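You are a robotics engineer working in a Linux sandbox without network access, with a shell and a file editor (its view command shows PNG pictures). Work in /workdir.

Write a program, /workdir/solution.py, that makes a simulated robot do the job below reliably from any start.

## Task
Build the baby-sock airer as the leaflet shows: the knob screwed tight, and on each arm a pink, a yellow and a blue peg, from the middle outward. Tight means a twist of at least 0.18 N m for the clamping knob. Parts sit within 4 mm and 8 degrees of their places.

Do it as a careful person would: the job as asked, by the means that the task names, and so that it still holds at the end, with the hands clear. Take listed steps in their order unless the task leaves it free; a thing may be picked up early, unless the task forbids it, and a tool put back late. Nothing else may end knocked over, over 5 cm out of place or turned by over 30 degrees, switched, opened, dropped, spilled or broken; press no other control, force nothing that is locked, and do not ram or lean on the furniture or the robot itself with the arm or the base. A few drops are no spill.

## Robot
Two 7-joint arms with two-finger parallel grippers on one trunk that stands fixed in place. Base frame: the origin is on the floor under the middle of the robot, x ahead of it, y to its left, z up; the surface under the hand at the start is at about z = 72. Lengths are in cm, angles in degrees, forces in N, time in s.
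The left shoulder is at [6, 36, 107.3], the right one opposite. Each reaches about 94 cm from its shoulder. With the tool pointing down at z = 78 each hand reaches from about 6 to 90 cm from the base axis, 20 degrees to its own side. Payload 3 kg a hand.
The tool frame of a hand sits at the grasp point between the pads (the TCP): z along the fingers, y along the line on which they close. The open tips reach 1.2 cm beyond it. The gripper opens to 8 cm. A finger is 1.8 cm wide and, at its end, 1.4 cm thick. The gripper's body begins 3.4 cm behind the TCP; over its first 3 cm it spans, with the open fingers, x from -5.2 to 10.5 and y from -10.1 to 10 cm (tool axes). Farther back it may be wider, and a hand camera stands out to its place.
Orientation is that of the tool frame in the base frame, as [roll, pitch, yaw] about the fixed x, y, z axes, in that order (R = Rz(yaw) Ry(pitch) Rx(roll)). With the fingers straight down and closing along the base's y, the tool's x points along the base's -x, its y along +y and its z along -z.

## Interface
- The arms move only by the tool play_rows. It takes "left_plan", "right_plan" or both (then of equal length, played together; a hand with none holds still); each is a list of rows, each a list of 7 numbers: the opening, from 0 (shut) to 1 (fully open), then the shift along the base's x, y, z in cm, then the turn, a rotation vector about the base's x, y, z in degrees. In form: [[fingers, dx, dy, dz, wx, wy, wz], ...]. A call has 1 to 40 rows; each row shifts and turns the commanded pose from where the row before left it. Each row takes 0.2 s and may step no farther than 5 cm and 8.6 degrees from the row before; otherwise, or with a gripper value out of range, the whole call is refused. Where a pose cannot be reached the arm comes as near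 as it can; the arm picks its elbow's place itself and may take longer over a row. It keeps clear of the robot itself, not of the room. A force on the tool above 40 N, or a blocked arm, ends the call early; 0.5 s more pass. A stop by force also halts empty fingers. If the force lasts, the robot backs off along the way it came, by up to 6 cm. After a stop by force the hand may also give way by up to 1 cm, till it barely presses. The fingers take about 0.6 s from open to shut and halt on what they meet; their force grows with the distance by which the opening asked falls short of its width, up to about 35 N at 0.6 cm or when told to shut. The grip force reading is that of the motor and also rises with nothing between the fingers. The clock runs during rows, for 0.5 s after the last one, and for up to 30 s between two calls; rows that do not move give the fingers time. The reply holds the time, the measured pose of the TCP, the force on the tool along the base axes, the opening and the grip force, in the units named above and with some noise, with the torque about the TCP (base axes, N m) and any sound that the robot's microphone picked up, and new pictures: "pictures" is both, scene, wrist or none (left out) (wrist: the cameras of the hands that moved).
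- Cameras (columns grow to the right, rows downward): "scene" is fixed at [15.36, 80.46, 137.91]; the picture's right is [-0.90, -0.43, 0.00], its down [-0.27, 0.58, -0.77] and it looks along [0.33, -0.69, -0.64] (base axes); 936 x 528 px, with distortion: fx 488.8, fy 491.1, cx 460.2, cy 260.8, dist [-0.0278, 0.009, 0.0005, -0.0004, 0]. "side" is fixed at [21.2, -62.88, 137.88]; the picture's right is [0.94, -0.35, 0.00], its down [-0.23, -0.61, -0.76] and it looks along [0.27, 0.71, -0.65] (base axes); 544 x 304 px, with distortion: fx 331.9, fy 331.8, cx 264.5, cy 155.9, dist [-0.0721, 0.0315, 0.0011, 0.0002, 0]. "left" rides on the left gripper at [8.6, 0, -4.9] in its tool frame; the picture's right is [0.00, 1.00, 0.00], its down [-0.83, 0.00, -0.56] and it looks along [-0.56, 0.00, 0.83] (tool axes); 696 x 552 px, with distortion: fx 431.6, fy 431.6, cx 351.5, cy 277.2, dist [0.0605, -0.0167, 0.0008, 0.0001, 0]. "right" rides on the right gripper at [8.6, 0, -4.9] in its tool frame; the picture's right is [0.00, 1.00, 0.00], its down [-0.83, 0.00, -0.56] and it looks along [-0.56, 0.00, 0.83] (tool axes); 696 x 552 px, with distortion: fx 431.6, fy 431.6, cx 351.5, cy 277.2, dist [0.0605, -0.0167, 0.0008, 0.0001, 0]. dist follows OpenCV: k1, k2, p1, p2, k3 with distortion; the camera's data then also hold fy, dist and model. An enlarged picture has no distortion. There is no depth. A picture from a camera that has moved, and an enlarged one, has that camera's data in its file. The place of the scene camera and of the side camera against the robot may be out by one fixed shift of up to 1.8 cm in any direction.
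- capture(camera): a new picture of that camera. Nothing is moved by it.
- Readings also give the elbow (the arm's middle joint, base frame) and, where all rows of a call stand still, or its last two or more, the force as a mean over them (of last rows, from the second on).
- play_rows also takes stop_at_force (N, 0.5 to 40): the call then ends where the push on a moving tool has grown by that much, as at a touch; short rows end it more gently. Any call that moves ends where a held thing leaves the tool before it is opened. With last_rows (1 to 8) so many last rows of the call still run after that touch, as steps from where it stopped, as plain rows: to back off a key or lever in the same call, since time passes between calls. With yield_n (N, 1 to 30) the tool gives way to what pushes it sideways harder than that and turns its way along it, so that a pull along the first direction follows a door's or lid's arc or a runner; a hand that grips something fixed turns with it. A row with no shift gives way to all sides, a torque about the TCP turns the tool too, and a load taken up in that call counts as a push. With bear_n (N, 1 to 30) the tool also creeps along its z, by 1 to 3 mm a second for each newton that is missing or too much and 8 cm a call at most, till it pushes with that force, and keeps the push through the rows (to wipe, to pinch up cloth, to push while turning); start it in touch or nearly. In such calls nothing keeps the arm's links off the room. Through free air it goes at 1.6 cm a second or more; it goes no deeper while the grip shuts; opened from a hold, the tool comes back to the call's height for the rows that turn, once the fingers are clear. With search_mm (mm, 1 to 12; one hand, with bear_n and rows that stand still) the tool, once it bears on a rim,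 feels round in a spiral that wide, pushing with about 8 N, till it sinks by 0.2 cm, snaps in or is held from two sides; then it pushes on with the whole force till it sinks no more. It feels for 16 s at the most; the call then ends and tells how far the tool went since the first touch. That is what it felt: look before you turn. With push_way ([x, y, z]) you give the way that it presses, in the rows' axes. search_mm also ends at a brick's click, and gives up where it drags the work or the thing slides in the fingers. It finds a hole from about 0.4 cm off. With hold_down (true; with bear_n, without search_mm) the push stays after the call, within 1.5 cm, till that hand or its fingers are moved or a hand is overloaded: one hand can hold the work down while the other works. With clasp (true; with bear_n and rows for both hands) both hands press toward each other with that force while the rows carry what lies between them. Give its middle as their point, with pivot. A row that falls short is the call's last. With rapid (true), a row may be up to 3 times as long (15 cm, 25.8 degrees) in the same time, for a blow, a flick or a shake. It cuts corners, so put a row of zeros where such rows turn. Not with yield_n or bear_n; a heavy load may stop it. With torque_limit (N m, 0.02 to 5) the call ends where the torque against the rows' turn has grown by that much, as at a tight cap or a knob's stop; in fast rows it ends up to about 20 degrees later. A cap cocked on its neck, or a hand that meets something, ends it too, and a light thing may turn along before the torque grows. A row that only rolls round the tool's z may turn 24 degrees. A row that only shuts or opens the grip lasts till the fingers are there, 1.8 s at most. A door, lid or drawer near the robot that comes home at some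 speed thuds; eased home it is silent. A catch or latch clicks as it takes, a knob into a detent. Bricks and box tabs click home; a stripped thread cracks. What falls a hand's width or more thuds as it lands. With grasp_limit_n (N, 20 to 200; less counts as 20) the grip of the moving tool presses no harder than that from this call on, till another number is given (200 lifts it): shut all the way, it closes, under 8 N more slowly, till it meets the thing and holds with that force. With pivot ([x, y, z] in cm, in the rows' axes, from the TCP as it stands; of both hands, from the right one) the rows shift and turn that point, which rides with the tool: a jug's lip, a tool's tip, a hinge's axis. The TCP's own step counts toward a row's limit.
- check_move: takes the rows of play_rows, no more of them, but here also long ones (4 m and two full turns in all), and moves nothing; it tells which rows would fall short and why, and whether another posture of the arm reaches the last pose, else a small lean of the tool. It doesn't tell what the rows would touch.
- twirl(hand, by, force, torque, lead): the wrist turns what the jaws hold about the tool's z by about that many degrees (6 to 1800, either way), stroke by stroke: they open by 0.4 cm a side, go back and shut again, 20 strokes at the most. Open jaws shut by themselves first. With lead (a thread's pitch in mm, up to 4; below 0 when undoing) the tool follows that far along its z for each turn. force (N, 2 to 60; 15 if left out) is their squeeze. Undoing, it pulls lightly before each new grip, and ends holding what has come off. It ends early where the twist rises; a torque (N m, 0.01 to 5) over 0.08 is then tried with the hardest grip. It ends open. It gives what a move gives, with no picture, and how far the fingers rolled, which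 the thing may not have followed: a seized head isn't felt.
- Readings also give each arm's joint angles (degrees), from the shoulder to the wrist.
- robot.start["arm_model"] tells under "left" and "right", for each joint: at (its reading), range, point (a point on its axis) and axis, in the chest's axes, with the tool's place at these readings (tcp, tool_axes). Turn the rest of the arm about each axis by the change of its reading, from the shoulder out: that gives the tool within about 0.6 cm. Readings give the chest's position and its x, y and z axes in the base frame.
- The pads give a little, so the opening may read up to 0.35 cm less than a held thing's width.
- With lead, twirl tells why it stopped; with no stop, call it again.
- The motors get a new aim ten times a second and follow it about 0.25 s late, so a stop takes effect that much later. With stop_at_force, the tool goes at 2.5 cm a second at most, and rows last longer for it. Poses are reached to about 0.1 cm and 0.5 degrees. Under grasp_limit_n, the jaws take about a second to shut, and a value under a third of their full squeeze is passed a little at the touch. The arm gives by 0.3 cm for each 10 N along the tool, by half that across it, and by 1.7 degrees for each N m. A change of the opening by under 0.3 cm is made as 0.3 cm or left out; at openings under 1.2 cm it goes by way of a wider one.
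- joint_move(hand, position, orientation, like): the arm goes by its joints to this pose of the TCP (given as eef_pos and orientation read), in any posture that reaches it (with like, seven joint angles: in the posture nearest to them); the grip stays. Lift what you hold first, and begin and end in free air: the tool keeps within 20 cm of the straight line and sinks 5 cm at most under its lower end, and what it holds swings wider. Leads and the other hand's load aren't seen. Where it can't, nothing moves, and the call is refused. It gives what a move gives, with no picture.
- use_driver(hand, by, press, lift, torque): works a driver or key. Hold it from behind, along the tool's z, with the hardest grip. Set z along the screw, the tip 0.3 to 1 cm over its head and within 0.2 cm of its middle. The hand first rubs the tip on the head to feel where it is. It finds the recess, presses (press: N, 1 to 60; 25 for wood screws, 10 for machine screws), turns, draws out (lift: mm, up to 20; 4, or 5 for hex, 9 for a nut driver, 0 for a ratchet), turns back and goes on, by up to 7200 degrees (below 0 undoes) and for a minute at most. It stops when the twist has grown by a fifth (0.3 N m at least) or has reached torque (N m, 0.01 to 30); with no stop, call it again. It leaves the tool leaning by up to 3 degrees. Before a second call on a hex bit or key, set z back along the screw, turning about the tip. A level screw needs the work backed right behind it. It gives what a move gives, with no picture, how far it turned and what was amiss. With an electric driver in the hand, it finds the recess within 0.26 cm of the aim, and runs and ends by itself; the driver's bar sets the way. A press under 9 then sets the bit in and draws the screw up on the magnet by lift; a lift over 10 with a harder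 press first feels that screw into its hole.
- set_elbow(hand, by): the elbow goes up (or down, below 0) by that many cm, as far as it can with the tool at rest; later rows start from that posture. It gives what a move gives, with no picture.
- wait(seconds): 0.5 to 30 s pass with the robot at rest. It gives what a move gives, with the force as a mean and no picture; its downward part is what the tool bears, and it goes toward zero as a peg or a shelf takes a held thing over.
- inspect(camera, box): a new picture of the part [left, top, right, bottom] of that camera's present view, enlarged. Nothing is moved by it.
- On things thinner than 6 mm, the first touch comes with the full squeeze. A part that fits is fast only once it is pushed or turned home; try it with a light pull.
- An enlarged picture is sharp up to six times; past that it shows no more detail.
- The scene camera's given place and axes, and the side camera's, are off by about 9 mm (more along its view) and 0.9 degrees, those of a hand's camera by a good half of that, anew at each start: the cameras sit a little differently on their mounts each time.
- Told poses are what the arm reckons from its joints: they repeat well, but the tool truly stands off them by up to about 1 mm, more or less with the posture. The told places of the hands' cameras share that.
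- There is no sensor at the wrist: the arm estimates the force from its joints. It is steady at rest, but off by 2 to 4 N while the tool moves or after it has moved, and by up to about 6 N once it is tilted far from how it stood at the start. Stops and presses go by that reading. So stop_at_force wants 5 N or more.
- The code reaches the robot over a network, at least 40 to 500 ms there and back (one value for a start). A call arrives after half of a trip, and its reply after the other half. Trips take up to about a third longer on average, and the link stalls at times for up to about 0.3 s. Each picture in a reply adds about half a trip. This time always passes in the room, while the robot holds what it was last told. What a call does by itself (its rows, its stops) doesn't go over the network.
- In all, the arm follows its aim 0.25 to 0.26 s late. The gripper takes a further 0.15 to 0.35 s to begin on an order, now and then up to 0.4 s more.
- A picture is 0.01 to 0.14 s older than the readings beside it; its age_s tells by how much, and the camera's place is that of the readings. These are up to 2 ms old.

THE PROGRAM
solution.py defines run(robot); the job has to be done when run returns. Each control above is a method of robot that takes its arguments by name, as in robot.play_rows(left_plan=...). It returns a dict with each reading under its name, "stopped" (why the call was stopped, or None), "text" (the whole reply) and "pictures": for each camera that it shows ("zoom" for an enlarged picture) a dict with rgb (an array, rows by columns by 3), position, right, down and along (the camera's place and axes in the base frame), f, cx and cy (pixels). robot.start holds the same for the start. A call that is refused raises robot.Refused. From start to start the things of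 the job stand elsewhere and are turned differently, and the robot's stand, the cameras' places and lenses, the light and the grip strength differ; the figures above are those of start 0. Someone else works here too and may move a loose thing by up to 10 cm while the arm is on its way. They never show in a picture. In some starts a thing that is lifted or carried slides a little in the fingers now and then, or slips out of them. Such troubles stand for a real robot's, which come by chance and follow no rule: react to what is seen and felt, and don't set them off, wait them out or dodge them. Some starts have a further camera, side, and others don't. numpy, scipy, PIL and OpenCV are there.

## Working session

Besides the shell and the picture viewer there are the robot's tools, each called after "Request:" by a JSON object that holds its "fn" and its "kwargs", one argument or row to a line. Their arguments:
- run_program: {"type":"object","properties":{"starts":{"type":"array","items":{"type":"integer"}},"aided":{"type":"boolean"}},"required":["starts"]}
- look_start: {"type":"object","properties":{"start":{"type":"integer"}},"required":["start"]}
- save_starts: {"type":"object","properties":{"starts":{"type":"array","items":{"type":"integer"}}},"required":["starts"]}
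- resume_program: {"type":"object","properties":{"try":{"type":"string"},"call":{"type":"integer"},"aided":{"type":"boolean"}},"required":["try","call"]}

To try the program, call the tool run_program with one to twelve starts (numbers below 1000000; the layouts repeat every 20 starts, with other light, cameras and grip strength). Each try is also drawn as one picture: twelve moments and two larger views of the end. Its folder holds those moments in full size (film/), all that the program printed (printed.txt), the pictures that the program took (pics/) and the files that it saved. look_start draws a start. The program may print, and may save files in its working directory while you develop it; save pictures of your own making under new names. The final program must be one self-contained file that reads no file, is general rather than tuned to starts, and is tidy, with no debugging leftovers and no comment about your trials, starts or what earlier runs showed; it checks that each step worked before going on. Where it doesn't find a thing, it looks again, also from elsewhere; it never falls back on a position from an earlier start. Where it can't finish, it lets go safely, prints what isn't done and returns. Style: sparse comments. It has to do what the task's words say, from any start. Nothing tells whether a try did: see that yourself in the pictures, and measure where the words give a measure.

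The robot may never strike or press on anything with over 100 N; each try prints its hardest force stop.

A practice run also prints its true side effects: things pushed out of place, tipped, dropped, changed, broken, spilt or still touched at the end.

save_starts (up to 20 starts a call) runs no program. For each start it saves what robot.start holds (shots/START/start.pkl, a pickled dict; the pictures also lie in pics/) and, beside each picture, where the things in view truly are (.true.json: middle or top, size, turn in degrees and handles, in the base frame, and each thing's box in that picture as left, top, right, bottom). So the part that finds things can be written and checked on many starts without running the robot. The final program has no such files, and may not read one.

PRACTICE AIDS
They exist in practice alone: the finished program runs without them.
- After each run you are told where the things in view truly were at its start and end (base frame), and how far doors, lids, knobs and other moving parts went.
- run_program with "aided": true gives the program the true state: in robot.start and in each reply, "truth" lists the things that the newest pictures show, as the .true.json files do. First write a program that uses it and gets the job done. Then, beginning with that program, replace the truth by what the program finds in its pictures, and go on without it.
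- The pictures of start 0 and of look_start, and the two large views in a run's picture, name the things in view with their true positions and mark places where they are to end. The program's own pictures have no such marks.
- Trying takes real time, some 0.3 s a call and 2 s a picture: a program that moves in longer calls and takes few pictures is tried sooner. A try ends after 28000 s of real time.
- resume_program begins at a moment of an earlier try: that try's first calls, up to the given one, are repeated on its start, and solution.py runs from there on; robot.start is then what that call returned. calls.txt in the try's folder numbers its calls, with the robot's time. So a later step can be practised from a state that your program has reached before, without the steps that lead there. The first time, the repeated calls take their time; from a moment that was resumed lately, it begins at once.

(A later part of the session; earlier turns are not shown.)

```bash
cd /workdir; cat src/80_build.py
```

```text
# ---------------------------------------------------------------- building

class Joint:
    """How a part goes onto its support.

    seats: its possible final poses on the support. marks: heights over the seat
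    at which it enters something, the first being where it first may touch.
    tip: the point of the part that has to be aimed.
    """

    def __init__(self, support, seats, marks, tip=(0, 0, 0), sight=0.8, aside=0.0):
        self.support, self.seats, self.marks = support, seats, marks
        self.tip, self.sight, self.aside = np.array(tip, float), sight, aside
        self.seat, self.short, self.part = seats[0], 0.0, None

    def goal(self, height=0.0):
        return self.support.pose @ self.seat @ shift(z=height)


Option = namedtuple("Option", "cost hand part grasp width joint seat short", defaults=[0.0])


def turned(pose, count):
    return [pose @ turn(z=a) for a in np.arange(count) * 360 / count]


def level(pose):
    return shift(*pose[:3, 3]) @ turn(z=yaw_of(pose))


class Builder:
    def __init__(self, robot):
        self.hands = self.left, self.right = Hand(robot, "left"), Hand(robot, "right")
        self.left.other, self.right.other = self.right, self.left
        self.table = Table()

    # -- moving about

    def move_both(self, goals):
        routes = [hand.route(goal) for hand, goal in zip(self.hands, goals)]
        count = max(map(len, routes)) + 1
        for first in range(0, count, 40):
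            plans = {}
            for hand, route in zip(self.hands, routes):
                plans.update(hand.plan((route + [route[-1]] * count)[first:min(first + 40, count)]))
            if self.left.call("play_rows", **plans)["stopped"]:
                raise Setback("a hand was stopped on its way")

    def room_for(self, pose, opening, without=(), touching=()):
        """The least spare room of the fingers and of the hand's body at this pose."""
        finger = FINGER_POINTS + EY * opening / 2
        fingers = apply(pose, np.vstack([finger, finger * [1, -1, 1]]))
        return min(self.table.clearance(fingers, [*without, *touching]),
                   self.table.clearance(apply(pose, BODY_POINTS), without) - 0.4)

    def is_free(self, hand, poses, margin):
        held = [hand.holds] if hand.holds else []
        for pose in poses:
            if self.room_for(pose, max(hand.width, hand.opening), held) < margin:
                return False
            for part in held:
                if self.table.clearance(apply(pose @ part.local, part.shape.points[::3]), held) < margin:
                    return False
        return True

    def way_to(self, hand, goal, start):
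        """Up, across and down, no higher than the things between demand."""
        base, free = min(start[2, 3], goal[2, 3]), []
        for z in np.arange(base, max(base, self.table.height + 42) + 1, 2.0):
            over_start, over_goal = (shift(z=max(0, z - pose[2, 3])) @ pose for pose in (start, goal))
            up = rows_between(start, over_start) if z > start[2, 3] + 0.01 else []
            down = rows_between(over_goal, goal, pace=3.0) if z > goal[2, 3] + 0.01 else []
            across = hand.route(over_goal, over_start)
            between = [nudge(a, gap(a, b) / 2) for a, b in zip([over_start] + across, across)]
            if self.is_free(hand, between + across[:-1], 1.8):
                free.append(up + across + down)
                if len(free) == 3 or hand.arm.reaches(across):
                    return free[0 if len(free) == 3 else -1]
        return free[0] if free else up + across + down

    def go(self, hand, goal, first=(), last=()):
        """Travel to the goal, after the poses first and before the poses last."""
        self.make_way(hand, goal)
        for _ in range(2):
            way = [*first, *self.way_to(hand, goal, first[-1] if len(first) else hand.aim), *last]
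            before = way[-2] if len(way) > 1 else hand.aim
            way.insert(-1, nudge(before, gap(before, way[-1]) * 0.8))
            stopped = hand.follow(way)
            self.check_hold(hand)
            miss = gap(hand.pose, way[-1])
            if norm(miss[:3]) < 0.6 and norm(miss[3:]) < 2.5:
                return
            first = rows_between(hand.aim, hand.eased(self.table.height + 34))
        raise Setback(f"the {hand.name} hand did not get there ({stopped or 'out of reach'})")

    def intrusion(self, pose):
        """How far the hand reaches toward the leaflet, which leans back behind the foot."""
        x, _, z = (apply(pose, BODY_POINTS[::7]) - (self.front, 0, self.table.height)).T
        return np.max((x - 0.57 * z)[z < 29], initial=0)

    def park(self, hand, aside=50):
        goal = shift(40, aside * hand.side, self.table.height + 36) @ DOWN
        hand.follow(self.way_to(hand, goal, hand.aim))
        if norm(gap(hand.pose, goal)[:3]) > 3:
            hand.follow(rows_between(hand.aim, hand.eased(goal[2, 3])))
            hand.follow(self.way_to(hand, goal, hand.aim))

    def make_way(self, hand, goal):
        other = hand.other
        if (goal[1, 3] - other.pose[1, 3]) * hand.side < 40:
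            aside = np.clip(goal[1, 3] * other.side + 48, 50, 66)
            if other.pose[1, 3] * other.side < aside - 3:
                self.park(other, aside)

    def check_hold(self, hand):
        part = hand.holds
        if part and abs(hand.width - part.width) > 0.6:
            part.attach(None)
            part.lost, hand.holds = True, None
            log("DROP", part.name, part.middle)  #DEV
            raise Setback(f"the {part.name} left the fingers")

    # -- looking

    def calibrate(self, hand, views, parts):
        """Find how the camera sits on the hand, from its fingers and from parts seen in all views."""
        mount, table = hand.mount, self.table
        pairs = [(view, marks, ()) for view in views for marks in FINGER_MARKS]
        pairs += [(view, p.shape, table.screens(view, p.shape, p.pose, [p])) for view in views for p in parts]
        first = 7 + 7 * len(views)
        poses = [level(p.pose) for p in parts]
        for pose, part in zip(poses, parts):
            pose[2, 3] = table.height + part.kind.height

        def placed(x):
            return [shift(z=x[6]) @ nudge(pose, step) for pose, step in zip(poses, x[first:].reshape(-1, 6))]

        def locate(x):
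            seat, errors = nudge(mount, x[:6]), x[7:first].reshape(-1, 7)
            local = [inv(CAMERA @ seat) @ shift(y=side * (view.width / 2 + error[6]))
                     for view, error in zip(views, errors) for side in (1, -1)]
            cameras = [inv(nudge(view.told @ seat, error)) for view, error in zip(views, errors)]
            return local + [camera @ pose for camera in cameras for pose in placed(x)]

        sigma = [0.5, 0.5, 0.7, 0.4, 0.4, 0.4, 0.1] + ([0.04] * 6 + [0.01]) * len(views)
        sigma += [0.4, 0.4, 0.03, 0.1, 0.1, 1] * len(parts)
        x, _, hits = solve(pairs, locate, sigma, 0.8 if parts else 0.5)
        hand.mount = nudge(mount, x[:6])
        for view in views:
            view.pose = view.told @ hand.mount
        for part, pose in zip(parts, placed(x)):
            part.pose = pose
        log("calibrate", hand.name, gap(np.eye(4), hand.mount), x[6:7], np.array([h.mean() if len(h) else 0 for h in hits]))  #DEV
        return table.height + x[6]

    def find_fingers(self, hand, view):
        """A first guess at the camera's seat, from where the fingers show."""
        field = edge_directions(view, 3.0)
        steps = np.arange(-1.2, 1.21, 0.08)
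        offsets = np.float32(list(itertools.product(steps, steps, np.arange(-2.1, 2.11, 0.15))))
        scores = np.zeros(len(offsets))
        for marks, side in zip(FINGER_MARKS, (1, -1)):
            local = inv(CAMERA) @ shift(y=side * view.width / 2)
            points = np.float32(apply(local, marks.points[::3]))
            along = view.pixels(points + 0.01 * marks.along[::3] @ local[:3, :3].T) - view.pixels(points)
            ny, nx = unit(along).T * [[-1], [1]]
            values = cv2.remap(field, np.float32(view.pixels(points - offsets[:, None])), None, cv2.INTER_NEAREST)
            scores += values.reshape(len(offsets), -1) @ np.c_[nx * nx - ny * ny, 2 * nx * ny].ravel()
        hand.mount = shift(*offsets[scores.argmax()])
        self.calibrate(hand, [view], [])

    def survey(self):
        table = self.table
        views = {hand: [] for hand in self.hands}
        self.move_both([hand.viewpoint(np.array([48, y, table.height]), 53, lean=29)
                        for hand, y in zip(self.hands, (30, -20))])
        for hand in self.hands:
            view = hand.look()
            hand.wood = wood_tone(view)[0]
            self.find_fingers(hand, view)
            views[hand].append(view)
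        table.take_stock(views[self.left] + views[self.right], 0.72)
        marks = {self.left: table.named("dish") + table.named("hub"), self.right: table.named("arm")}
        for yaw, opening in ((65, 3.0), (-50, 7.0)):
            self.left.opening = self.right.opening = opening
            self.move_both([hand.viewpoint(np.mean([p.middle for p in marks[hand]], axis=0), distance, yaw, 10)
                            for hand, distance in zip(self.hands, (41, 34))])
            for hand in self.hands:
                views[hand].append(hand.look())
        table.height = np.mean([self.calibrate(hand, views[hand], marks[hand] + table.named("foot"))
                                for hand in self.hands])
        table.take_stock(views[self.left] + views[self.right], 0.62)
        table.find_mast(views[self.left], np.mean([p.middle for p in marks[self.left]], axis=0))
        table.find_rack(views[self.right])
        for p in table.parts: log("part", p.name, p.middle, round(yaw_of(p.pose), 1), round(tilt_of(p.pose), 1))  #DEV
        if table.missing() or table.rack is None:
            raise Setback("not found: " + ", ".join(table.missing() or ["rack"]))

    def lookouts(self, target, distance, leans, hands):
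        """Reachable poses from which a hand sees the target, the easiest first."""
        found = []
        for hand in hands:
            poses = [hand.viewpoint(target, distance, yaw, lean) for yaw in range(-180, 180, 30) for lean in leans]
            joints, costs = hand.arm.inverse(poses)
            for pose, wrist, cost in zip(poses, joints[:, 6], costs):
                if np.isfinite(cost) and self.room_for(pose, 8) > 2 and not self.intrusion(pose):
                    eye, around = (pose @ CAMERA)[:3, 3], target + square(2, 2)
                    hidden = np.any([shape.hides(apply(inv(where), around), apply(inv(where), eye))
                                     for shape, where in self.table.solids()], axis=0).mean()
                    cost += 4 * hidden + abs(wrist - hand.joints[6]) / 150 + hand.crossing(pose)
                    found.append((cost, hand, pose))
        return [entry[1:] for entry in sorted(found, key=lambda entry: entry[0])]

    def look_from(self, hand, pose, points=None):
        hand.opening = 8.0
        self.go(hand, pose)
        return hand.look(points)

    def look_around(self, hand, target, size):
        """Close pictures of the target from two sides."""
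        views, frame = [], target + size * np.vstack([np.eye(3), -np.eye(3)])
        for _ in range(2):
            for _, pose in self.lookouts(target, 26, (0,), [hand]) + self.lookouts(target, 38, (0, 10), [hand]):
                if all(view.pose[:3, 2] @ (pose @ CAMERA)[:3, 2] < 0.8 for view in views):
                    views.append(self.look_from(hand, pose, frame))
                    break
        return views

    def find(self, part):
        """Look for a part that is not where it should be, ever farther from there."""
        table = self.table
        log("find", part.name, part.middle)  #DEV
        hands = [hand for hand in self.hands if not hand.holds]
        for step in ((0, 0), (0, 16), (0, -16), (-10, 0), (12, 0), (0, 36), (0, -36)):
            target = np.r_[part.middle[:2] + step, table.height + 3]
            for hand, pose in self.lookouts(target, 38, (29, 20), hands)[:1]:
                above = self.look_from(hand, pose)
                for everywhere in (False, True)[:1 + (part.shape in (MAST, ARM))]:
                    guesses = sweep([above], part.shape, table.suspects(above, part, everywhere), square(0),
                                    keep=8, colour=part.kind.colour)
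                    guesses = [g for g in guesses if not table.explained(above, apply(g, part.shape.probes), part)]
                    if not guesses:
                        continue
                    spot = apply(guesses[0], part.shape.middle)
                    size = norm(part.shape.high - part.shape.low) / 2 + 4
                    views = [above] + self.look_around(hand, spot, size)
                    pose = table.identify(views, part, [g for g in guesses if norm(apply(g, part.shape.middle) - spot) < size])
                    if pose is not None:
                        part.attach(None)
                        part.pose, part.lost = pose, False
                        log("FOUND", part.name, part.middle, "tilt", round(tilt_of(pose)), "yaw", round(yaw_of(pose)))  #DEV
                        return
        raise Setback(f"the {part.name} cannot be found")

    # -- taking and placing

    def effort(self, hand, poses):
        """How awkward it is for the hand to come down to each pose, and its wrist angle there."""
        flat = poses.reshape(-1, 4, 4)
        joints, awkward = hand.arm.inverse(np.r_[flat, shift(z=7) @ flat])
        cost = awkward.reshape(2, -1).max(0)
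        cost += [tilt_of(pose @ DOWN) / 20 + hand.crossing(pose) + self.intrusion(pose) for pose in flat]
        return cost.reshape(poses.shape[:-2]), joints[:len(flat), 6].reshape(poses.shape[:-2])

    def options(self, parts, joints):
        """Ways to take one of the parts to one of the joints, the easiest first."""
        kind, found = parts[0].kind, []
        leans = (0,) if kind.shape in (KNOB, DISH) else (0, 12, 22)
        if max(tilt_of(part.pose) for part in parts) > 10:
            leans = (0, 10, 20, 30, 40, 48, 56, 65, 75)
        grasps, widths, costs = map(np.array, zip(*kind.grasps({*leans, *(-lean for lean in leans)})))
        places = [(joint, seat) for joint in joints for seat in joint.seats]
        starts = np.array([part.pose @ grasps for part in parts])
        ends = np.array([joint.support.pose @ seat @ grasps for joint, seat in places])
        for hand in self.hands:
            (picks, wrists), (puts, end_wrists) = self.effort(hand, starts), self.effort(hand, ends)
            for (p, part), (g, grasp) in itertools.product(enumerate(parts), enumerate(grasps)):
                cost = costs[g] + picks[p, g] + abs(wrists[p, g] - hand.joints[6]) / 200
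                cost += 1.5 * (hand is not self.busy)
                cost += sum(3 * (norm(gap(starts[p, g], tried)[3:]) < 15) for tried in part.tried)
                totals = cost + puts[:, g] + np.abs(end_wrists[:, g] - wrists[p, g]) / 200
                found += [Option(total, hand, part, grasp, widths[g], *place) for total, place in zip(totals, places)
                          if np.isfinite(total) and tilt_of(starts[p, g] @ DOWN) < 55]
        return sorted(found, key=lambda option: option.cost)

    def with_room(self, options):
        """The first option that leaves room for the hand, if need be by letting go short of the seat."""
        rooms = {}

        def fits(pose, opening, **exempt):
            key = pose.tobytes()
            if key not in rooms:
                rooms[key] = self.room_for(pose, min(8, opening), **exempt) > 0.12
            return rooms[key]

        for short, option, back in itertools.product((0, 0.4, 0.9, 1.6), options, (0, 0.12, 0.25)):
            part = option.part
            start = shift(z=back) @ part.pose @ option.grasp
            grasp = inv(part.pose) @ start
            end = shift(z=short) @ option.joint.support.pose @ option.seat @ grasp
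            if fits(start, option.width + 1.3, touching=[part]) and fits(end, option.width + 0.8, without=[part]):
                return option._replace(grasp=grasp, short=short, cost=option.cost + 3 * short)
        return None

    def choose(self, parts, joints):
        """The next move, such that the parts and joints that remain pair off well too."""
        options = self.options(parts, joints)
        pairs = [[self.with_room([o for o in options if o.part is part and o.joint is joint])
                  for joint in joints] for part in parts]
        rows, columns = linear_sum_assignment([[o.cost if o else 1e3 for o in row] for row in pairs])
        best = min(filter(None, (pairs[r][c] for r, c in zip(rows, columns))), key=lambda o: o.cost, default=None)
        if not best:
            raise Setback(f"no hand can take the {parts[0].name} to its place")
        best.joint.seat, best.joint.short = best.seat, best.short
        log("choose", best.part.name, best.hand.name, round(best.cost, 2), "lean", round(tilt_of(best.part.pose @ best.grasp @ DOWN)), round(tilt_of(best.grasp @ DOWN)), "yaw", round(yaw_of(best.grasp)), "short", best.short)  #DEV
        return best

    def take(self, hand, part, grasp, width):
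        table = self.table
        hand.opening = min(8.0, width + 1.3)
        hover = shift(z=7 if part.shape in (DISH, MAST) else 4)
        hanging = part.shape is PEG and tilt_of(part.pose) < 10
        for _ in range(3):
            self.go(hand, hover @ part.pose @ grasp)
            corners = np.maximum(part.shape.corners * 2, [-9, -9, 0]) if hanging else part.shape.corners
            view = hand.look(apply(part.pose, corners))
            sigma = (0.3, 0.3, 0.03, 0.05, 0.05, 0.01) if hanging else (0.3, 0.3, 0.1, 0.7, 0.7, 1)
            result = table.refit(view, part, sigma, 1.3)
            if result.share < 0.6:
                part.lost = True
                raise Setback(f"the {part.name} is not where it was")
            moved = norm(apply(result.pose, part.shape.middle) - part.middle)
            part.pose = result.pose
            if moved < 0.6:
                break
        goal = part.pose @ grasp
        part.tried.append(goal)
        near = shift(z=hover[2, 3] - 2) @ goal
        stopped = hand.follow(rows_between(hand.aim, near, pace=0.5) + rows_between(near, goal, pace=0.5), stop_at_force=8)
        miss = gap(hand.pose, goal)
        log("  grasp miss", miss)  #DEV
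        if norm(miss[:3]) > 0.35:
            hand.follow(rows_between(hand.aim, hover @ goal, pace=2))
            raise Setback(f"the fingers did not get round the {part.name} ({stopped})")
        hand.grip(0)
        if abs(hand.width + 0.1 - width) > 0.35:
            hand.grip(width + 1.3)
            hand.follow(rows_between(hand.aim, hover @ goal, pace=2))
            part.lost = True
            raise Setback(f"the fingers missed the {part.name}")
        part.attach(hand)
        part.local = shift(y=-apply(part.local, part.kind.sites[0][0])[1]) @ part.local
        hand.holds, part.width = part, hand.width

    def sight(self, hand, joint):
        """Measure the held part and its support in one picture."""
        part, support, table = hand.holds, joint.support, self.table
        target = apply(joint.goal(joint.marks[0]), joint.tip)
        view = hand.look(np.vstack([apply(part.pose, part.shape.corners), target + 3 * np.vstack([np.eye(3), -np.eye(3)])]))
        held = table.refit(view, part, (0.05, 0.05, 0.03, 1, 1, 1), pivot=part.kind.sites[0][0])
        if held.share < 0.55:
            raise Setback(f"the {part.name} has moved in the fingers")
        part.pose = held.pose
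        base = table.refit(view, support, (0.2, 0.2, 0.07, 1, 1, 1.5), 0.8, pivot=joint.seat[:3, 3])
        if base.share < 0.5:
            raise Setback(f"the {support.name} is not where it was")
        support.pose = base.pose

    def aim_at(self, hand, joint, height):
        """The pose to ask of the tool for the part to be this high over its seat."""
        return nudge(hand.aim, gap(hand.pose, joint.goal(height) @ inv(hand.holds.local)))

    def tip_error(self, hand, joint):
        return apply(inv(joint.goal()) @ hand.holds.pose, joint.tip) - joint.tip

    def lower(self, hand, joint, end, force=5):
        """Lower the part along the joint's axis, slowly where it enters something."""
        height = self.tip_error(hand, joint)[2]
        poses = []
        while height > end:
            slow = [mark + 0.25 for mark in (*joint.marks, 0) if height > mark - 0.25]
            height = max(end, height - 0.5, min(height - 0.15, max(slow, default=height)))
            poses.append(self.aim_at(hand, joint, height))
        hand.follow(poses or [hand.aim], stop_at_force=force)
        self.check_hold(hand)
        log("  lower", self.tip_error(hand, joint), hand.force)  #DEV
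        return self.tip_error(hand, joint)[2]

    def vantage(self, hand, joint):
        """The pose nearest the joint from which the camera sees it past the held part."""
        part, support, table = hand.holds, joint.support, self.table
        over = joint.goal(joint.marks[0] + joint.sight) @ inv(part.local)
        side = unit(over[:3, 1] * (1, 1, 0))
        near = norm((support.shape.points - joint.seat[:3, 3])[:, :2], axis=1) < 3.5
        view, ranked = View(hand.robot.start["pictures"][hand.name]), []
        for x, y, z in itertools.product((0, 3, 6.3, 9), (0, 4.5, -4.5), (0, 3)):
            offset = x * np.cross(side, EZ) + y * side + z * EZ
            pose = shift(*offset) @ over
            if not offset.any() or (self.is_free(hand, [pose], 0.7) and not self.intrusion(pose)):
                view.pose = pose @ CAMERA @ hand.mount
                screens = [(part.shape, pose @ part.local), *hand.fingers(pose),
                           *table.screens(view, support.shape, support.pose, [part, support])]
                seen = near[Trace(view, support.shape, inv(view.pose) @ support.pose, screens).index].sum()
                ranked.append((norm(offset) - min(seen, 70) / 3, pose))
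                if seen >= 70 and not offset.any():
                    break
        ranked.sort(key=lambda entry: entry[0])
        return next((pose for _, pose in ranked if hand.arm.reaches(pose)), over)

    def bring(self, hand, joint):
        draw = {PEG: 7.5, MAST: 3.0}.get(hand.holds.shape, 2.0)
        first = [shift(z=z) @ hand.aim for z in (0.3, *np.arange(1.0, draw + 1, 1.3))]
        pose = self.vantage(hand, joint)
        self.go(hand, shift(z=1.5) @ pose, first, [pose])

    def line_up(self, hand, joint):
        self.sight(hand, joint)
        for height in (0.55, 0.42, 0.3):
            error = self.tip_error(hand, joint)
            way = rows_between(hand.aim, self.aim_at(hand, joint, error[2]), pace=3) if norm(error[:2]) > 1 else []
            goal = self.aim_at(hand, joint, joint.marks[0] + height)
            hand.follow(way + rows_between(way[-1] if way else hand.aim, goal, pace=1.5))
            self.check_hold(hand)
            log("  line up", self.tip_error(hand, joint))  #DEV
            if norm(self.tip_error(hand, joint)[:2]) < 0.045:
                break

    def insert(self, hand, joint):
        part = hand.holds
        end = joint.short + (0.05 if part.shape is PEG else -0.15)
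        for _ in range(3):
            self.line_up(hand, joint)
            for force in (5, 7):
                if self.lower(hand, joint, end, force) < joint.short + 0.25:
                    return
            way = rows_between(hand.aim, self.aim_at(hand, joint, joint.marks[0] + joint.sight), pace=1.0)
            pose = self.vantage(hand, joint)
            over = shift(z=pose[2, 3] - way[-1][2, 3]) @ way[-1]
            hand.follow(way + rows_between(way[-1], over) + rows_between(over, pose, pace=3))
            self.check_hold(hand)
        raise Setback(f"the {part.name} does not go in")

    def release(self, hand, joint):
        part = hand.holds
        part.attach(joint.support)
        part.local, part.seated, hand.holds = joint.seat, True, None
        hand.grip(part.width + 0.95)
        rise = 7 if part.shape in (DISH, MAST, HUB) else 4
        hand.follow([shift(z=z) @ hand.aim for z in (0.6, 2, rise - 0.5, rise)])
        view = hand.look(apply(part.pose, part.shape.corners))
        sagging = [part.pose @ turn(y=a) for a in (2, 4, 6, -2) if part.shape is ARM]
        result = self.table.refit(view, part, (0.15, 0.15, 0.1, 3, 3, 3), 0.6, sagging, np.zeros(3))
        log("  seated", gap(joint.seat, inv(joint.support.pose) @ result.pose), round(result.share, 2))  #DEV
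        if result.share > 0.5 and part.shape is not PEG:
            part.pose = result.pose

    def screw(self, hand, joint):
        self.line_up(hand, joint)
        self.lower(hand, joint, 0, 6)
        for i in range(4):
            reply = hand.call("twirl", hand=hand.name, by=720, force=30, torque=0.25, lead=2.0)
            log(reply["text"][-400:], self.tip_error(hand, joint))  #DEV
            self.table.refit(hand.look(), self.table.named("arm")[0], (0.2, 0.2, 0.2, 2, 2, 3), 0.5)  #DEV
            if reply["stopped"]:
                break

    def mount(self, name, joints):
        log("=====", name)  #DEV
        for attempt in range(6):
            try:
                for part in self.table.parts:
                    if part.lost:
                        self.find(part)
                parts = [p for p in self.table.named(name) if not p.seated]
                _, hand, part, grasp, width, joint, _, _ = self.choose(parts, [j for j in joints if not j.part])
                self.busy = hand
                self.make_way(hand, joint.goal())
                self.take(hand, part, grasp, width)
                self.bring(hand, joint)
                (self.screw if part.shape is KNOB else self.insert)(hand, joint)
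                self.release(hand, joint)
                joint.part = part
                return part
            except Setback as why:
                log("SETBACK", why)  #DEV
                if attempt == 5 or self.busy.holds or "cannot be found" in str(why) or "no hand" in str(why):
                    raise

    def build(self):
        self.busy = self.left
        self.survey()
        foot = self.table.named("foot")[0]
        self.front = foot.middle[0] + 15
        self.mount("dish", [Joint(foot, turned(shift(z=FOOT_TOP), 8), [SOCKET_TOP - FOOT_TOP], sight=9)])
        foot.seated = True
        mast = self.mount("mast", [Joint(foot, turned(shift(z=SOCKET_FLOOR), 4), [SOCKET_TOP - SOCKET_FLOOR])])
        hub = self.mount("hub", [Joint(mast, turned(shift(z=COLLAR_TOP), 4),
                                       [STUD_TOP - COLLAR_TOP, SPIGOT_TOP - COLLAR_TOP], sight=3)])
        mortises = [Joint(hub, [seat @ shift(x=MORTISE)], [2.0], (0, 0, -2), sight=1.5)
                    for seat in turned(shift(z=HUB_TOP), 4)]
        arms = [self.mount("arm", mortises) for _ in mortises]
        clamp = COLLAR_TOP + HUB_TOP + ARM_TOP
        self.mount("knob", [Joint(mast, turned(shift(z=clamp), 6), [STUD_TOP - clamp], sight=3)])
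        for joint in mortises:
            joint.part.local = joint.seat @ turn(z=yaw_of(inv(joint.seat) @ joint.part.local))
        for colour, x in SLOTS.items():
            slots = [Joint(arm, turned(shift(x, 0, ARM_TOP), 2), [5.8, 1.12], (0, 0, -5.8)) for arm in arms]
            for _ in slots:
                self.mount(f"{colour} peg", slots)


def run(robot):
    builder = Builder(robot)
    try:
        builder.build()
    except Setback as why:
        print("Not finished:", why)
        log("Not finished:", why)  #DEV
    dev_end(builder)  #DEV
```

```bash
cd /workdir; cat dev/lib.py dev/ed.py dev/sf.py dev/make.sh; ls dev runs; grep -v '^\[[0-9 ]*\]     \.' runs/009_start0/log.txt | cut -c1-190 | sed -n '40,200p'
```

```text
import glob, pickle, sys, time
for f in sorted(glob.glob('/workdir/src/*.py')): exec(compile(open(f).read(), f, 'exec'))
np.set_printoptions(precision=3,suppress=True,linewidth=200)
def draw(view, items, screens=(), k=1):
    im = cv2.resize(view.rgb, None, fx=k, fy=k, interpolation=cv2.INTER_CUBIC)
    for shape, pose in items:
        local = inv(view.pose)@pose
        t = Trace(view, shape, local, [s for s in screens if s[1] is not pose]); t.measure(0.08); h=t.hits(local)
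        for uv,ok in zip(t.uv,h): cv2.circle(im, tuple(np.round(((uv+.5)*k-.5)*16).astype(int)), 20, (0,0,255) if ok else (255,0,0), -1, cv2.LINE_AA, 4)
    return im
def sheet(ims, cols, w=620, out='/tmp/m.png'):
    h=int(w*ims[0].shape[0]/ims[0].shape[1]); ims=[cv2.resize(i,(w,h),interpolation=cv2.INTER_AREA) for i in ims]
    while len(ims)%cols: ims.append(ims[0]*0)
    cv2.imwrite(out,np.vstack([np.hstack(ims[i:i+cols]) for i in range(0,len(ims),cols)])[:,:,::-1])
DEV['on']=False
import json, re
def loadall(f):
    out=[]
    with open(f,'rb') as h:
        while True:
            try: out.append(pickle.load(h))
            except EOFError: return out
class FakeHand: pass
def run_views(run):
    vs={}
    for d in loadall(f'/workdir/runs/{run}/views.pkl'):
        vs[d['n']]=d
    return vs
def get_view(run,n,mount=None):
    d=run_views(run)[n]
    fs=sorted((g for g in glob.glob(f'/workdir/runs/{run}/pics/*.png')), key=lambda g:int(g.split('/')[-1].split('_')[0]))
    ns=list(run_views(run)); f=fs[-len(ns):][ns.index(n)]
    pic=dict(d['pic']); pic['rgb']=cv2.imread(f)[:,:,::-1]
    v=View(pic,d['mount'] if mount is None else mount); v.n=n; v.width=d['width']; v.age=pic.get('age_s')
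    v.hand=FakeHand(); v.hand.name=d['hand']; v.hand.wood=d['wood'] if d['wood'] is not None else wood_tone(v)[0]
    v.tool=v.told@inv(CAMERA); v.fingers=[(FINGER, v.tool @ turn(z=a) @ shift(y=v.width / 2)) for a in (0, 180)]
    return v
def show_fits(run, ns, cols=2, w=700):
    fits=loadall(f'/workdir/runs/{run}/fits.pkl'); ims=[]
    for n in ns:
        v=get_view(run,n); im=v.rgb.copy()
        for f in fits:
            if f['n']==n:
                v.pose=f['cam']; keep=v.rgb; v.blurred(0.7)
                local=inv(v.pose)@f['pose']; t=Trace(v,globals()[f['shape']],local,[(globals()[s],p) for s,p in f['screens']]); t.measure(0.08); h=t.hits(local)
                for uv,ok in zip(t.uv,h): cv2.circle(im, tuple(np.round(uv*16).astype(int)), 20, (0,0,255) if ok else (255,0,0), -1, cv2.LINE_AA, 4)
        cv2.putText(im,str(n),(8,28),0,0.9,(0,0,0),2); ims.append(im)
    sheet(ims,cols,w)
def truth(i):
    seen={}
    for f in glob.glob(f'/workdir/shots/{i%20}/pics/*.true.json'):
        for t in json.load(open(f))['things']: seen[(t['name'],tuple(t['centre']))]=t
    out=[]
    for t in seen.values():
        x,y,z=t['centre']; n=t['name']; r=turn(z=t['yaw'])
        if 'foot' in n: out.append((FOOT,shift(x,y,72)@r))
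        if 'dish' in n: out.append((DISH,shift(x,y,72.5)@r))
        if 'mast' in n: out.append((MAST,shift(x,y,72.5)@r))
        if 'hub' in n: out.append((HUB,shift(x,y,72.5)@r))
        if ' arm' in n: out.append((ARM,shift(x,y,74.9)@r@shift(-5.6)))
        if 'peg' in n: out.append((PEG,shift(x,y,78.7)@r))
    return out

def sub(f,a,b):
    f='/workdir/src/'+f; s=open(f).read(); assert s.count(a)==1,(f,a,s.count(a)); open(f,'w').write(s.replace(a,b))
def between(f,a,b,new):
    f='/workdir/src/'+f; s=open(f).read(); i=s.index(a); j=s.index(b,i) if b else len(s); open(f,'w').write(s[:i]+new+s[j:])
exec(open('/workdir/dev/lib.py').read())
def draw_fits(run,n):
    v=get_view(run,n); im=v.rgb.copy()
    for f in loadall(f'/workdir/runs/{run}/fits.pkl'):
        if f['n']==n and '-raw' not in sys.argv:
            v.pose=f['cam']; local=inv(v.pose)@f['pose']; t=Trace(v,globals()[f['shape']],local,[(globals()[s],p) for s,p in f['screens']]); t.measure(0.08); h=t.hits(local)
            for uv,ok in zip(t.uv,h): cv2.circle(im, tuple(np.round(uv*16).astype(int)), 22, (0,0,255) if ok else (255,0,0), -1, cv2.LINE_AA, 4)
    cv2.putText(im,f'{run.split("start")[1]}:{n}',(8,32),0,1,(0,0,0),2); return im
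if __name__=='__main__':
  ims=[]
  for a in sys.argv[1:]:
    if 'start' in a: run=a
    elif a!='-raw': ims.append(draw_fits(run,int(a)))
  sheet(ims,1 if len(ims)==1 else 2 if len(ims) in (2,4) else 3,640 if len(ims) in (1,2,4) else 500)
#!/bin/bash
cd /workdir
if [ "$1" = final ]; then cat src/*.py | grep -v '#DEV' > solution.py; else cat src/*.py $1 > solution.py; fi
python3 -c "import ast;ast.parse(open('/workdir/solution.py').read())" && wc -l solution.py
dev:
ba.py
base.py
ed.py
fing.py
fing2.py
lib.py
lines.npy
make.sh
mont.py
mounts.pkl
replay.py
rough.py
sf.py

runs:
002_start0
003_start0
004_start0
005_start0
005_start18
005_start39
005_start4
006_start0
006_start18
006_start2
006_start39
007_start0
007_start18
007_start2
007_start4
008_start0
008_start18
008_start2
008_start4
009_start0
009_start18
009_start2
[9 25]   detect slot (-2.8, -10) pink 1.0
[9 25]   detect slot (-2.8, -6) yellow 0.9259259259259259
[9 25]   detect slot (-2.8, -2) blue 1.0
[9 25]   detect slot (-2.8, 2) pink 1.0
[9 25]   detect slot (-2.8, 6) yellow 1.0
[9 25]   detect slot (-2.8, 10) blue 1.0
[9 25]   detect slot (2.8, -10) pink 1.0
[9 25]   detect slot (2.8, -6) yellow 1.0
[9 25]   detect slot (2.8, -2) blue 1.0
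[9 25]   detect slot (2.8, 2) pink 1.0
[9 25]   detect slot (2.8, 6) yellow 1.0
[9 25]   detect slot (2.8, 10) blue 1.0
[9 25] part foot [46.98  9.37 74.26] 70.5 0.1
[9 25] part dish [46.34 44.14 73.38] 0.0 0.1
[9 25] part hub [33.91 49.52 73.57] -6.8 0.0
[9 25] part knob [51.36 32.25 73.57] -1.2 0.9
[9 25] part arm [ 50.32 -11.42  74.42] -3.7 0.2
[9 25] part arm [ 49.16 -29.42  74.38] -3.7 0.1
[9 25] part arm [ 49.55 -23.43  74.39] -3.7 0.1
[9 25] part arm [ 49.94 -17.42  74.4 ] -3.7 0.1
[9 25] part mast [32.88 31.66 80.88] 3.4 0.6
[9 25] part pink peg [ 31.97 -29.37  76.43] 86.3 0.0
[9 25] part yellow peg [ 32.23 -25.38  76.43] 86.3 0.0
[9 25] part blue peg [ 32.49 -21.39  76.43] 86.3 0.0
[9 25] part pink peg [ 32.75 -17.39  76.43] 86.3 0.0
[9 25] part yellow peg [ 33.01 -13.4   76.43] 86.3 0.0
[9 25] part blue peg [33.26 -9.41 76.43] 86.3 0.0
[9 25] part pink peg [ 37.56 -29.73  76.43] 86.3 0.0
[9 25] part yellow peg [ 37.82 -25.74  76.43] 86.3 0.0
[9 25] part blue peg [ 38.08 -21.75  76.43] 86.3 0.0
[9 25] part pink peg [ 38.34 -17.75  76.43] 86.3 0.0
[9 25] part yellow peg [ 38.59 -13.76  76.43] 86.3 0.0
[9 25] part blue peg [38.85 -9.77 76.43] 86.3 0.0
[9 25] ===== dish
[9 25] choose dish left 0.19 lean 0 0 yaw 150 short 0
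[12 33]   fit 12 dish share 0.98 of 380 moved [-0.07 -0.04  0.07 -0.16  0.05 -0.  ] at [46.27 44.1  73.45]
[13 37]   grasp miss [-0.03  0.08 -0.08  0.01  0.12  0.  ]
[16 42]   fit 16 dish share 0.86 of 170 moved [-0.    0.02 -0.    0.15 -0.04  0.  ] at [46.63  2.99 86.53]
[16 42]   fit 16 foot share 0.93 of 152 moved [ 0.04 -0.19  0.03  0.28 -0.08 -0.57] at [47.02  9.18 74.29]
[17 45]   line up [-0.09 -0.04  3.58]
[18 46]   line up [ 0.01 -0.03  3.43]
[19 49]   lower [-0.01  0.02  0.05] [-0.3  0.4  0.5]
[22 51]   fit 22 dish share 0.95 of 339 moved [ 0.06  0.05  0.06 -0.21  0.09 -0.  ] at [47.09  9.23 74.53]
[22 51]   seated [ 0.07 -0.04  0.06  0.02  0.23 -0.  ] 0.95
[22 51] ===== mast
[22 51] choose mast left 2.67 lean 22 22 yaw 180 short 0
[24 55]   fit 24 mast share 0.74 of 310 moved [-0.08 -0.02  0.08 -0.39  0.32 -0.95] at [32.8  31.64 80.96]
[25 58]   grasp miss [-0.05  0.07 -0.07  0.23  0.04 -0.07]
[28 63]   fit 28 mast share 0.76 of 239 moved [-0.06  0.02 -0.   -0.01  0.11 -0.14] at [47.01  9.08 85.92]
[28 63]   fit 28 foot share 0.99 of 110 moved [-0.02 -0.03  0.05 -0.06 -0.15 -0.25] at [47.    9.15 74.34]
[29 64]   line up [-0.06  0.07  3.49]
[30 64]   line up [-0.04  0.03  3.46]
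[31 65]   line up [ 0.08 -0.06  3.25]
[32 68]   lower [-0.09 -0.06  0.07] [ 0.4  0.4 -0.1]
[35 71]   fit 35 mast share 0.84 of 262 moved [ 0.03  0.07  0.04 -0.12  0.29 -0.12] at [47.    9.2  82.03]
[35 71]   seated [ 0.04  0.03  0.04  0.23  0.22 -0.12] 0.84
[35 71] ===== hub
[35 71] choose hub left 1.41 lean 12 12 yaw -90 short 0
[37 75]   fit 37 hub share 1.00 of 303 moved [ 0.01 -0.11  0.07  0.08 -0.16 -0.03] at [33.91 49.41 73.64]
[38 77]   grasp miss [ 0.06  0.06 -0.01 -0.16 -0.3   0.01]
[41 83]   fit 41 hub share 0.98 of 200 moved [-0.04  0.01 -0.   -0.22 -0.32 -0.13] at [46.97  9.22 94.47]
[41 83]   fit 41 mast share 0.79 of 176 moved [-0.02 -0.02  0.01 -0.01 -0.11 -0.13] at [46.98  9.18 82.05]
[42 84]   line up [ 0.02 -0.12  5.18]
[43 85]   line up [0.04 0.02 5.08]
[44 86]   line up [0.02 0.02 4.95]
[45 90]   lower [0.01 0.01 0.01] [-1.1 -0.8 -0.3]
[48 93]   fit 48 hub share 1.00 of 294 moved [ 0.04 -0.   -0.02 -0.11 -0.15 -0.  ] at [47.02  9.18 86.85]
[48 93]   seated [ 0.04  0.01 -0.02 -0.05 -0.18 -0.  ] 1.0
[48 93] ===== arm
[48 93] choose arm left 1.76 lean 12 12 yaw 180 short 0
[51 96]   fit 51 arm share 0.98 of 325 moved [-0.02 -0.16  0.07 -0.11 -0.1  -0.06] at [ 50.3  -11.59  74.49]
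[52 99]   grasp miss [ 0.04 -0.04  0.02  0.1  -0.2  -0.22]
[55 106]   fit 55 arm share 0.92 of 187 moved [ 0.01  0.04 -0.04 -0.28  0.   -0.09] at [44.37  2.15 90.88]
[55 106]   fit 55 hub share 0.98 of 201 moved [ 0.01  0.01 -0.   -0.07  0.03  0.13] at [47.04  9.19 86.85]
[56 107]   line up [-0.03 -0.01  2.56]
[57 110]   lower [ 0.03  0.05 -0.05] [ 0.1 -0.2  0.1]
[60 112]   fit 60 arm share 0.94 of 343 moved [-0.04 -0.25 -0.48  4.51 -1.43  0.1 ] at [44.34  1.82 86.97]
[60 112]   seated [ 0.31  0.04 -0.02 -0.23  4.73  0.08] 0.94
[60 112] ===== arm
[60 112] choose arm left 2.52 lean 12 12 yaw 180 short 0
[62 116]   fit 62 arm share 0.99 of 336 moved [-0.02 -0.2   0.04 -0.02 -0.07 -0.01] at [ 49.92 -17.62  74.44]
[63 119]   grasp miss [ 0.    0.05 -0.11  0.16  0.09 -0.04]
[66 124]   fit 66 arm share 0.98 of 187 moved [-0.01 -0.04  0.02  0.22 -0.15 -0.11] at [49.68 16.38 91.04]
[66 124]   fit 66 hub share 0.82 of 186 moved [-0.14 -0.36  0.07  0.61 -0.27  0.16] at [46.89  8.83 86.92]
[67 125]   line up [-0.09 -0.04  2.57]
[68 126]   line up [-0.07  0.07  2.43]
[69 127]   line up [ 0.07 -0.06  2.2 ]
[70 130]   lower [-0.01 -0.04 -0.05] [ 0.  -1.1  0.8]
[73 132]   fit 73 arm share 0.96 of 341 moved [ 0.16  0.24 -0.28 -2.04  0.87 -0.29] at [49.68 16.2  87.3 ]
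[73 132]   seated [-0.3   0.04 -0.07 -0.11 -2.22 -0.29] 0.96
[73 132] ===== arm
[73 132] choose arm right 3.07 lean 12 12 yaw 180 short 0
[76 138]   fit 76 arm share 0.98 of 335 moved [-0.02 -0.07  0.05  0.1  -0.12 -0.03] at [ 49.53 -23.5   74.44]
[77 140]   grasp miss [-0.01  0.04 -0.13  0.06 -0.12  0.2 ]
[80 145]   fit 80 arm share 0.95 of 190 moved [-0.02  0.   -0.    0.05 -0.12 -0.05] at [54.03  6.23 91.17]
[80 145]   fit 80 hub share 0.78 of 107 moved [ 0.09  0.45 -0.04 -0.6   0.37 -0.3 ] at [46.98  9.29 86.88]
[81 146]   line up [-0.03 -0.15  2.56]
[82 147]   line up [0.03 0.08 2.41]
[83 148]   line up [-0.05 -0.04  2.27]
[84 150]   lower [ 0.05  0.02 -0.05] [ 0.  -0.3  2.2]
[87 153]   fit 87 arm share 0.99 of 334 moved [ 0.13  0.01 -0.31  1.39  2.6   0.37] at [54.23  6.62 87.17]
[87 153]   seated [-0.01  0.15 -0.03 -2.92  0.39  0.37] 0.99
[87 153] ===== arm
[87 153] choose arm right 1.93 lean 12 12 yaw -180 short 0
[89 156]   fit 89 arm share 0.99 of 335 moved [-0.04 -0.05  0.05  0.09 -0.1  -0.01] at [ 49.12 -29.47  74.43]
[90 158]   grasp miss [ 0.05  0.08 -0.06  0.09 -0.18  0.3 ]
[93 167]   fit 93 arm share 0.96 of 184 moved [ 0.02 -0.    0.01  0.07  0.06 -0.09] at [39.83 11.97 90.96]
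[93 167]   fit 93 hub share 0.76 of 97 moved [ 0.17 -0.14  0.02  0.29 -0.51  0.27] at [47.15  9.14 86.9 ]
[94 168]   line up [0.03 0.09 2.63]
[95 168]   line up [-0.02  0.03  2.4 ]
[96 171]   lower [ 0.01 -0.02  0.  ] [-2.  -0.2  2.7]
[99 173]   fit 99 arm share 0.99 of 335 moved [-0.07  0.14 -0.14 -0.54 -1.18 -0.32] at [39.95 11.92 87.28]
[99 173]   seated [-0.08 -0.13 -0.01  1.3  -0.09 -0.31] 0.99
[99 173] ===== knob
[99 173] choose knob left 1.63 lean 1 0 yaw -180 short 0
[102 185] SETBACK the left hand did not get there (stopped in row 14 (left hand): the force on the tool passed its limit at 58 N (the readings are from after the stop); the commanded pose is
[102 185] choose knob left 0.08 lean 1 0 yaw 150 short 0
[104 188]   fit 104 knob share 0.86 of 193 moved [-0.17  0.    0.08 -0.41  0.15 -0.02] at [51.19 32.25 73.65]
[105 191]   grasp miss [0.04 0.08 0.06 0.01 0.08 0.05]
[108 196]   fit 108 knob share 0.90 of 141 moved [-0.02  0.02 -0.02 -0.07  0.04 -0.  ] at [46.97  9.14 94.41]
[108 196]   fit 108 mast share 0.85 of 66 moved [ 0.01  0.02 -0.01 -0.05 -0.03  0.16] at [46.99  9.2  82.04]
[109 197]   line up [-0.05 -0.05  2.05]
[110 198]   line up [0.05 0.06 1.84]
[111 199]   line up [-0.07 -0.02  1.74]
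[112 201]   lower [ 0.09 -0.05  0.77] [-0.2 -0.7  0.8]
[113 253] 0.1, 0.1]
right_mean force: [0.12, 0.0, 0.18]
right_torque: [-0.11, 0.04, 0.01]
right_gripper_width: 3.74
right_grasp_force: 0.2
right_joint angles: [-17.0, -32.6, -5.0, 148.8, -3.0, 63.8, -19.5]
right_elbow: [-3.89, -33.7, 138.41]
chest position: [0.0, 0.0, 107.29]
chest axes: [[1.0, 0.0, 0.0], [0.0, 1.0, 0.0], [0.0, 0.0, 1.0]]
stops so far: 2, the hardest at 59 N
fingers rolled: 720.0
strokes: 6 [ 0.05 -0.04  0.65]
[114 253]   fit 114 arm share 0.77 of 188 moved [ 0.18  0.14  0.01 -0.02  0.84  2.53] at [44.67  1.92 86.97]
[115 305] 6, 0.9]
right_mean force: [-0.8, -0.58, 0.71]
right_torque: [-0.09, -0.1, 0.04]
right_gripper_width: 3.74
right_grasp_force: 0.2
right_joint angles: [-17.0, -32.6, -5.0, 148.8, -3.0, 63.8, -19.5]
right_elbow: [-3.89, -33.7, 138.41]
chest position: [0.0, 0.0, 107.29]
chest axes: [[1.0, 0.0, 0.0], [0.0, 1.0, 0.0], [0.0, 0.0, 1.0]]
stops so far: 2, the hardest at 59 N
fingers rolled: 720.0
strokes: 6 [-0.02 -0.09  0.57]
[116 305]   fit 116 arm share 0.70 of 169 moved [-0.5   0.07  0.11 -0.82  0.38 -1.51] at [43.99  1.85 87.07]
[117 359] 1, 1.8]
right_mean force: [-0.97, 0.16, 2.01]
right_torque: [-0.1, -0.15, 0.06]
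right_gripper_width: 3.74
right_grasp_force: 0.1
right_joint angles: [-16.9, -32.6, -5.0, 148.8, -3.0, 63.8, -19.5]
right_elbow: [-3.89, -33.7, 138.31]
chest position: [0.0, 0.0, 107.29]
chest axes: [[1.0, 0.0, 0.0], [0.0, 1.0, 0.0], [0.0, 0.0, 1.0]]
stops so far: 2, the hardest at 59 N
```

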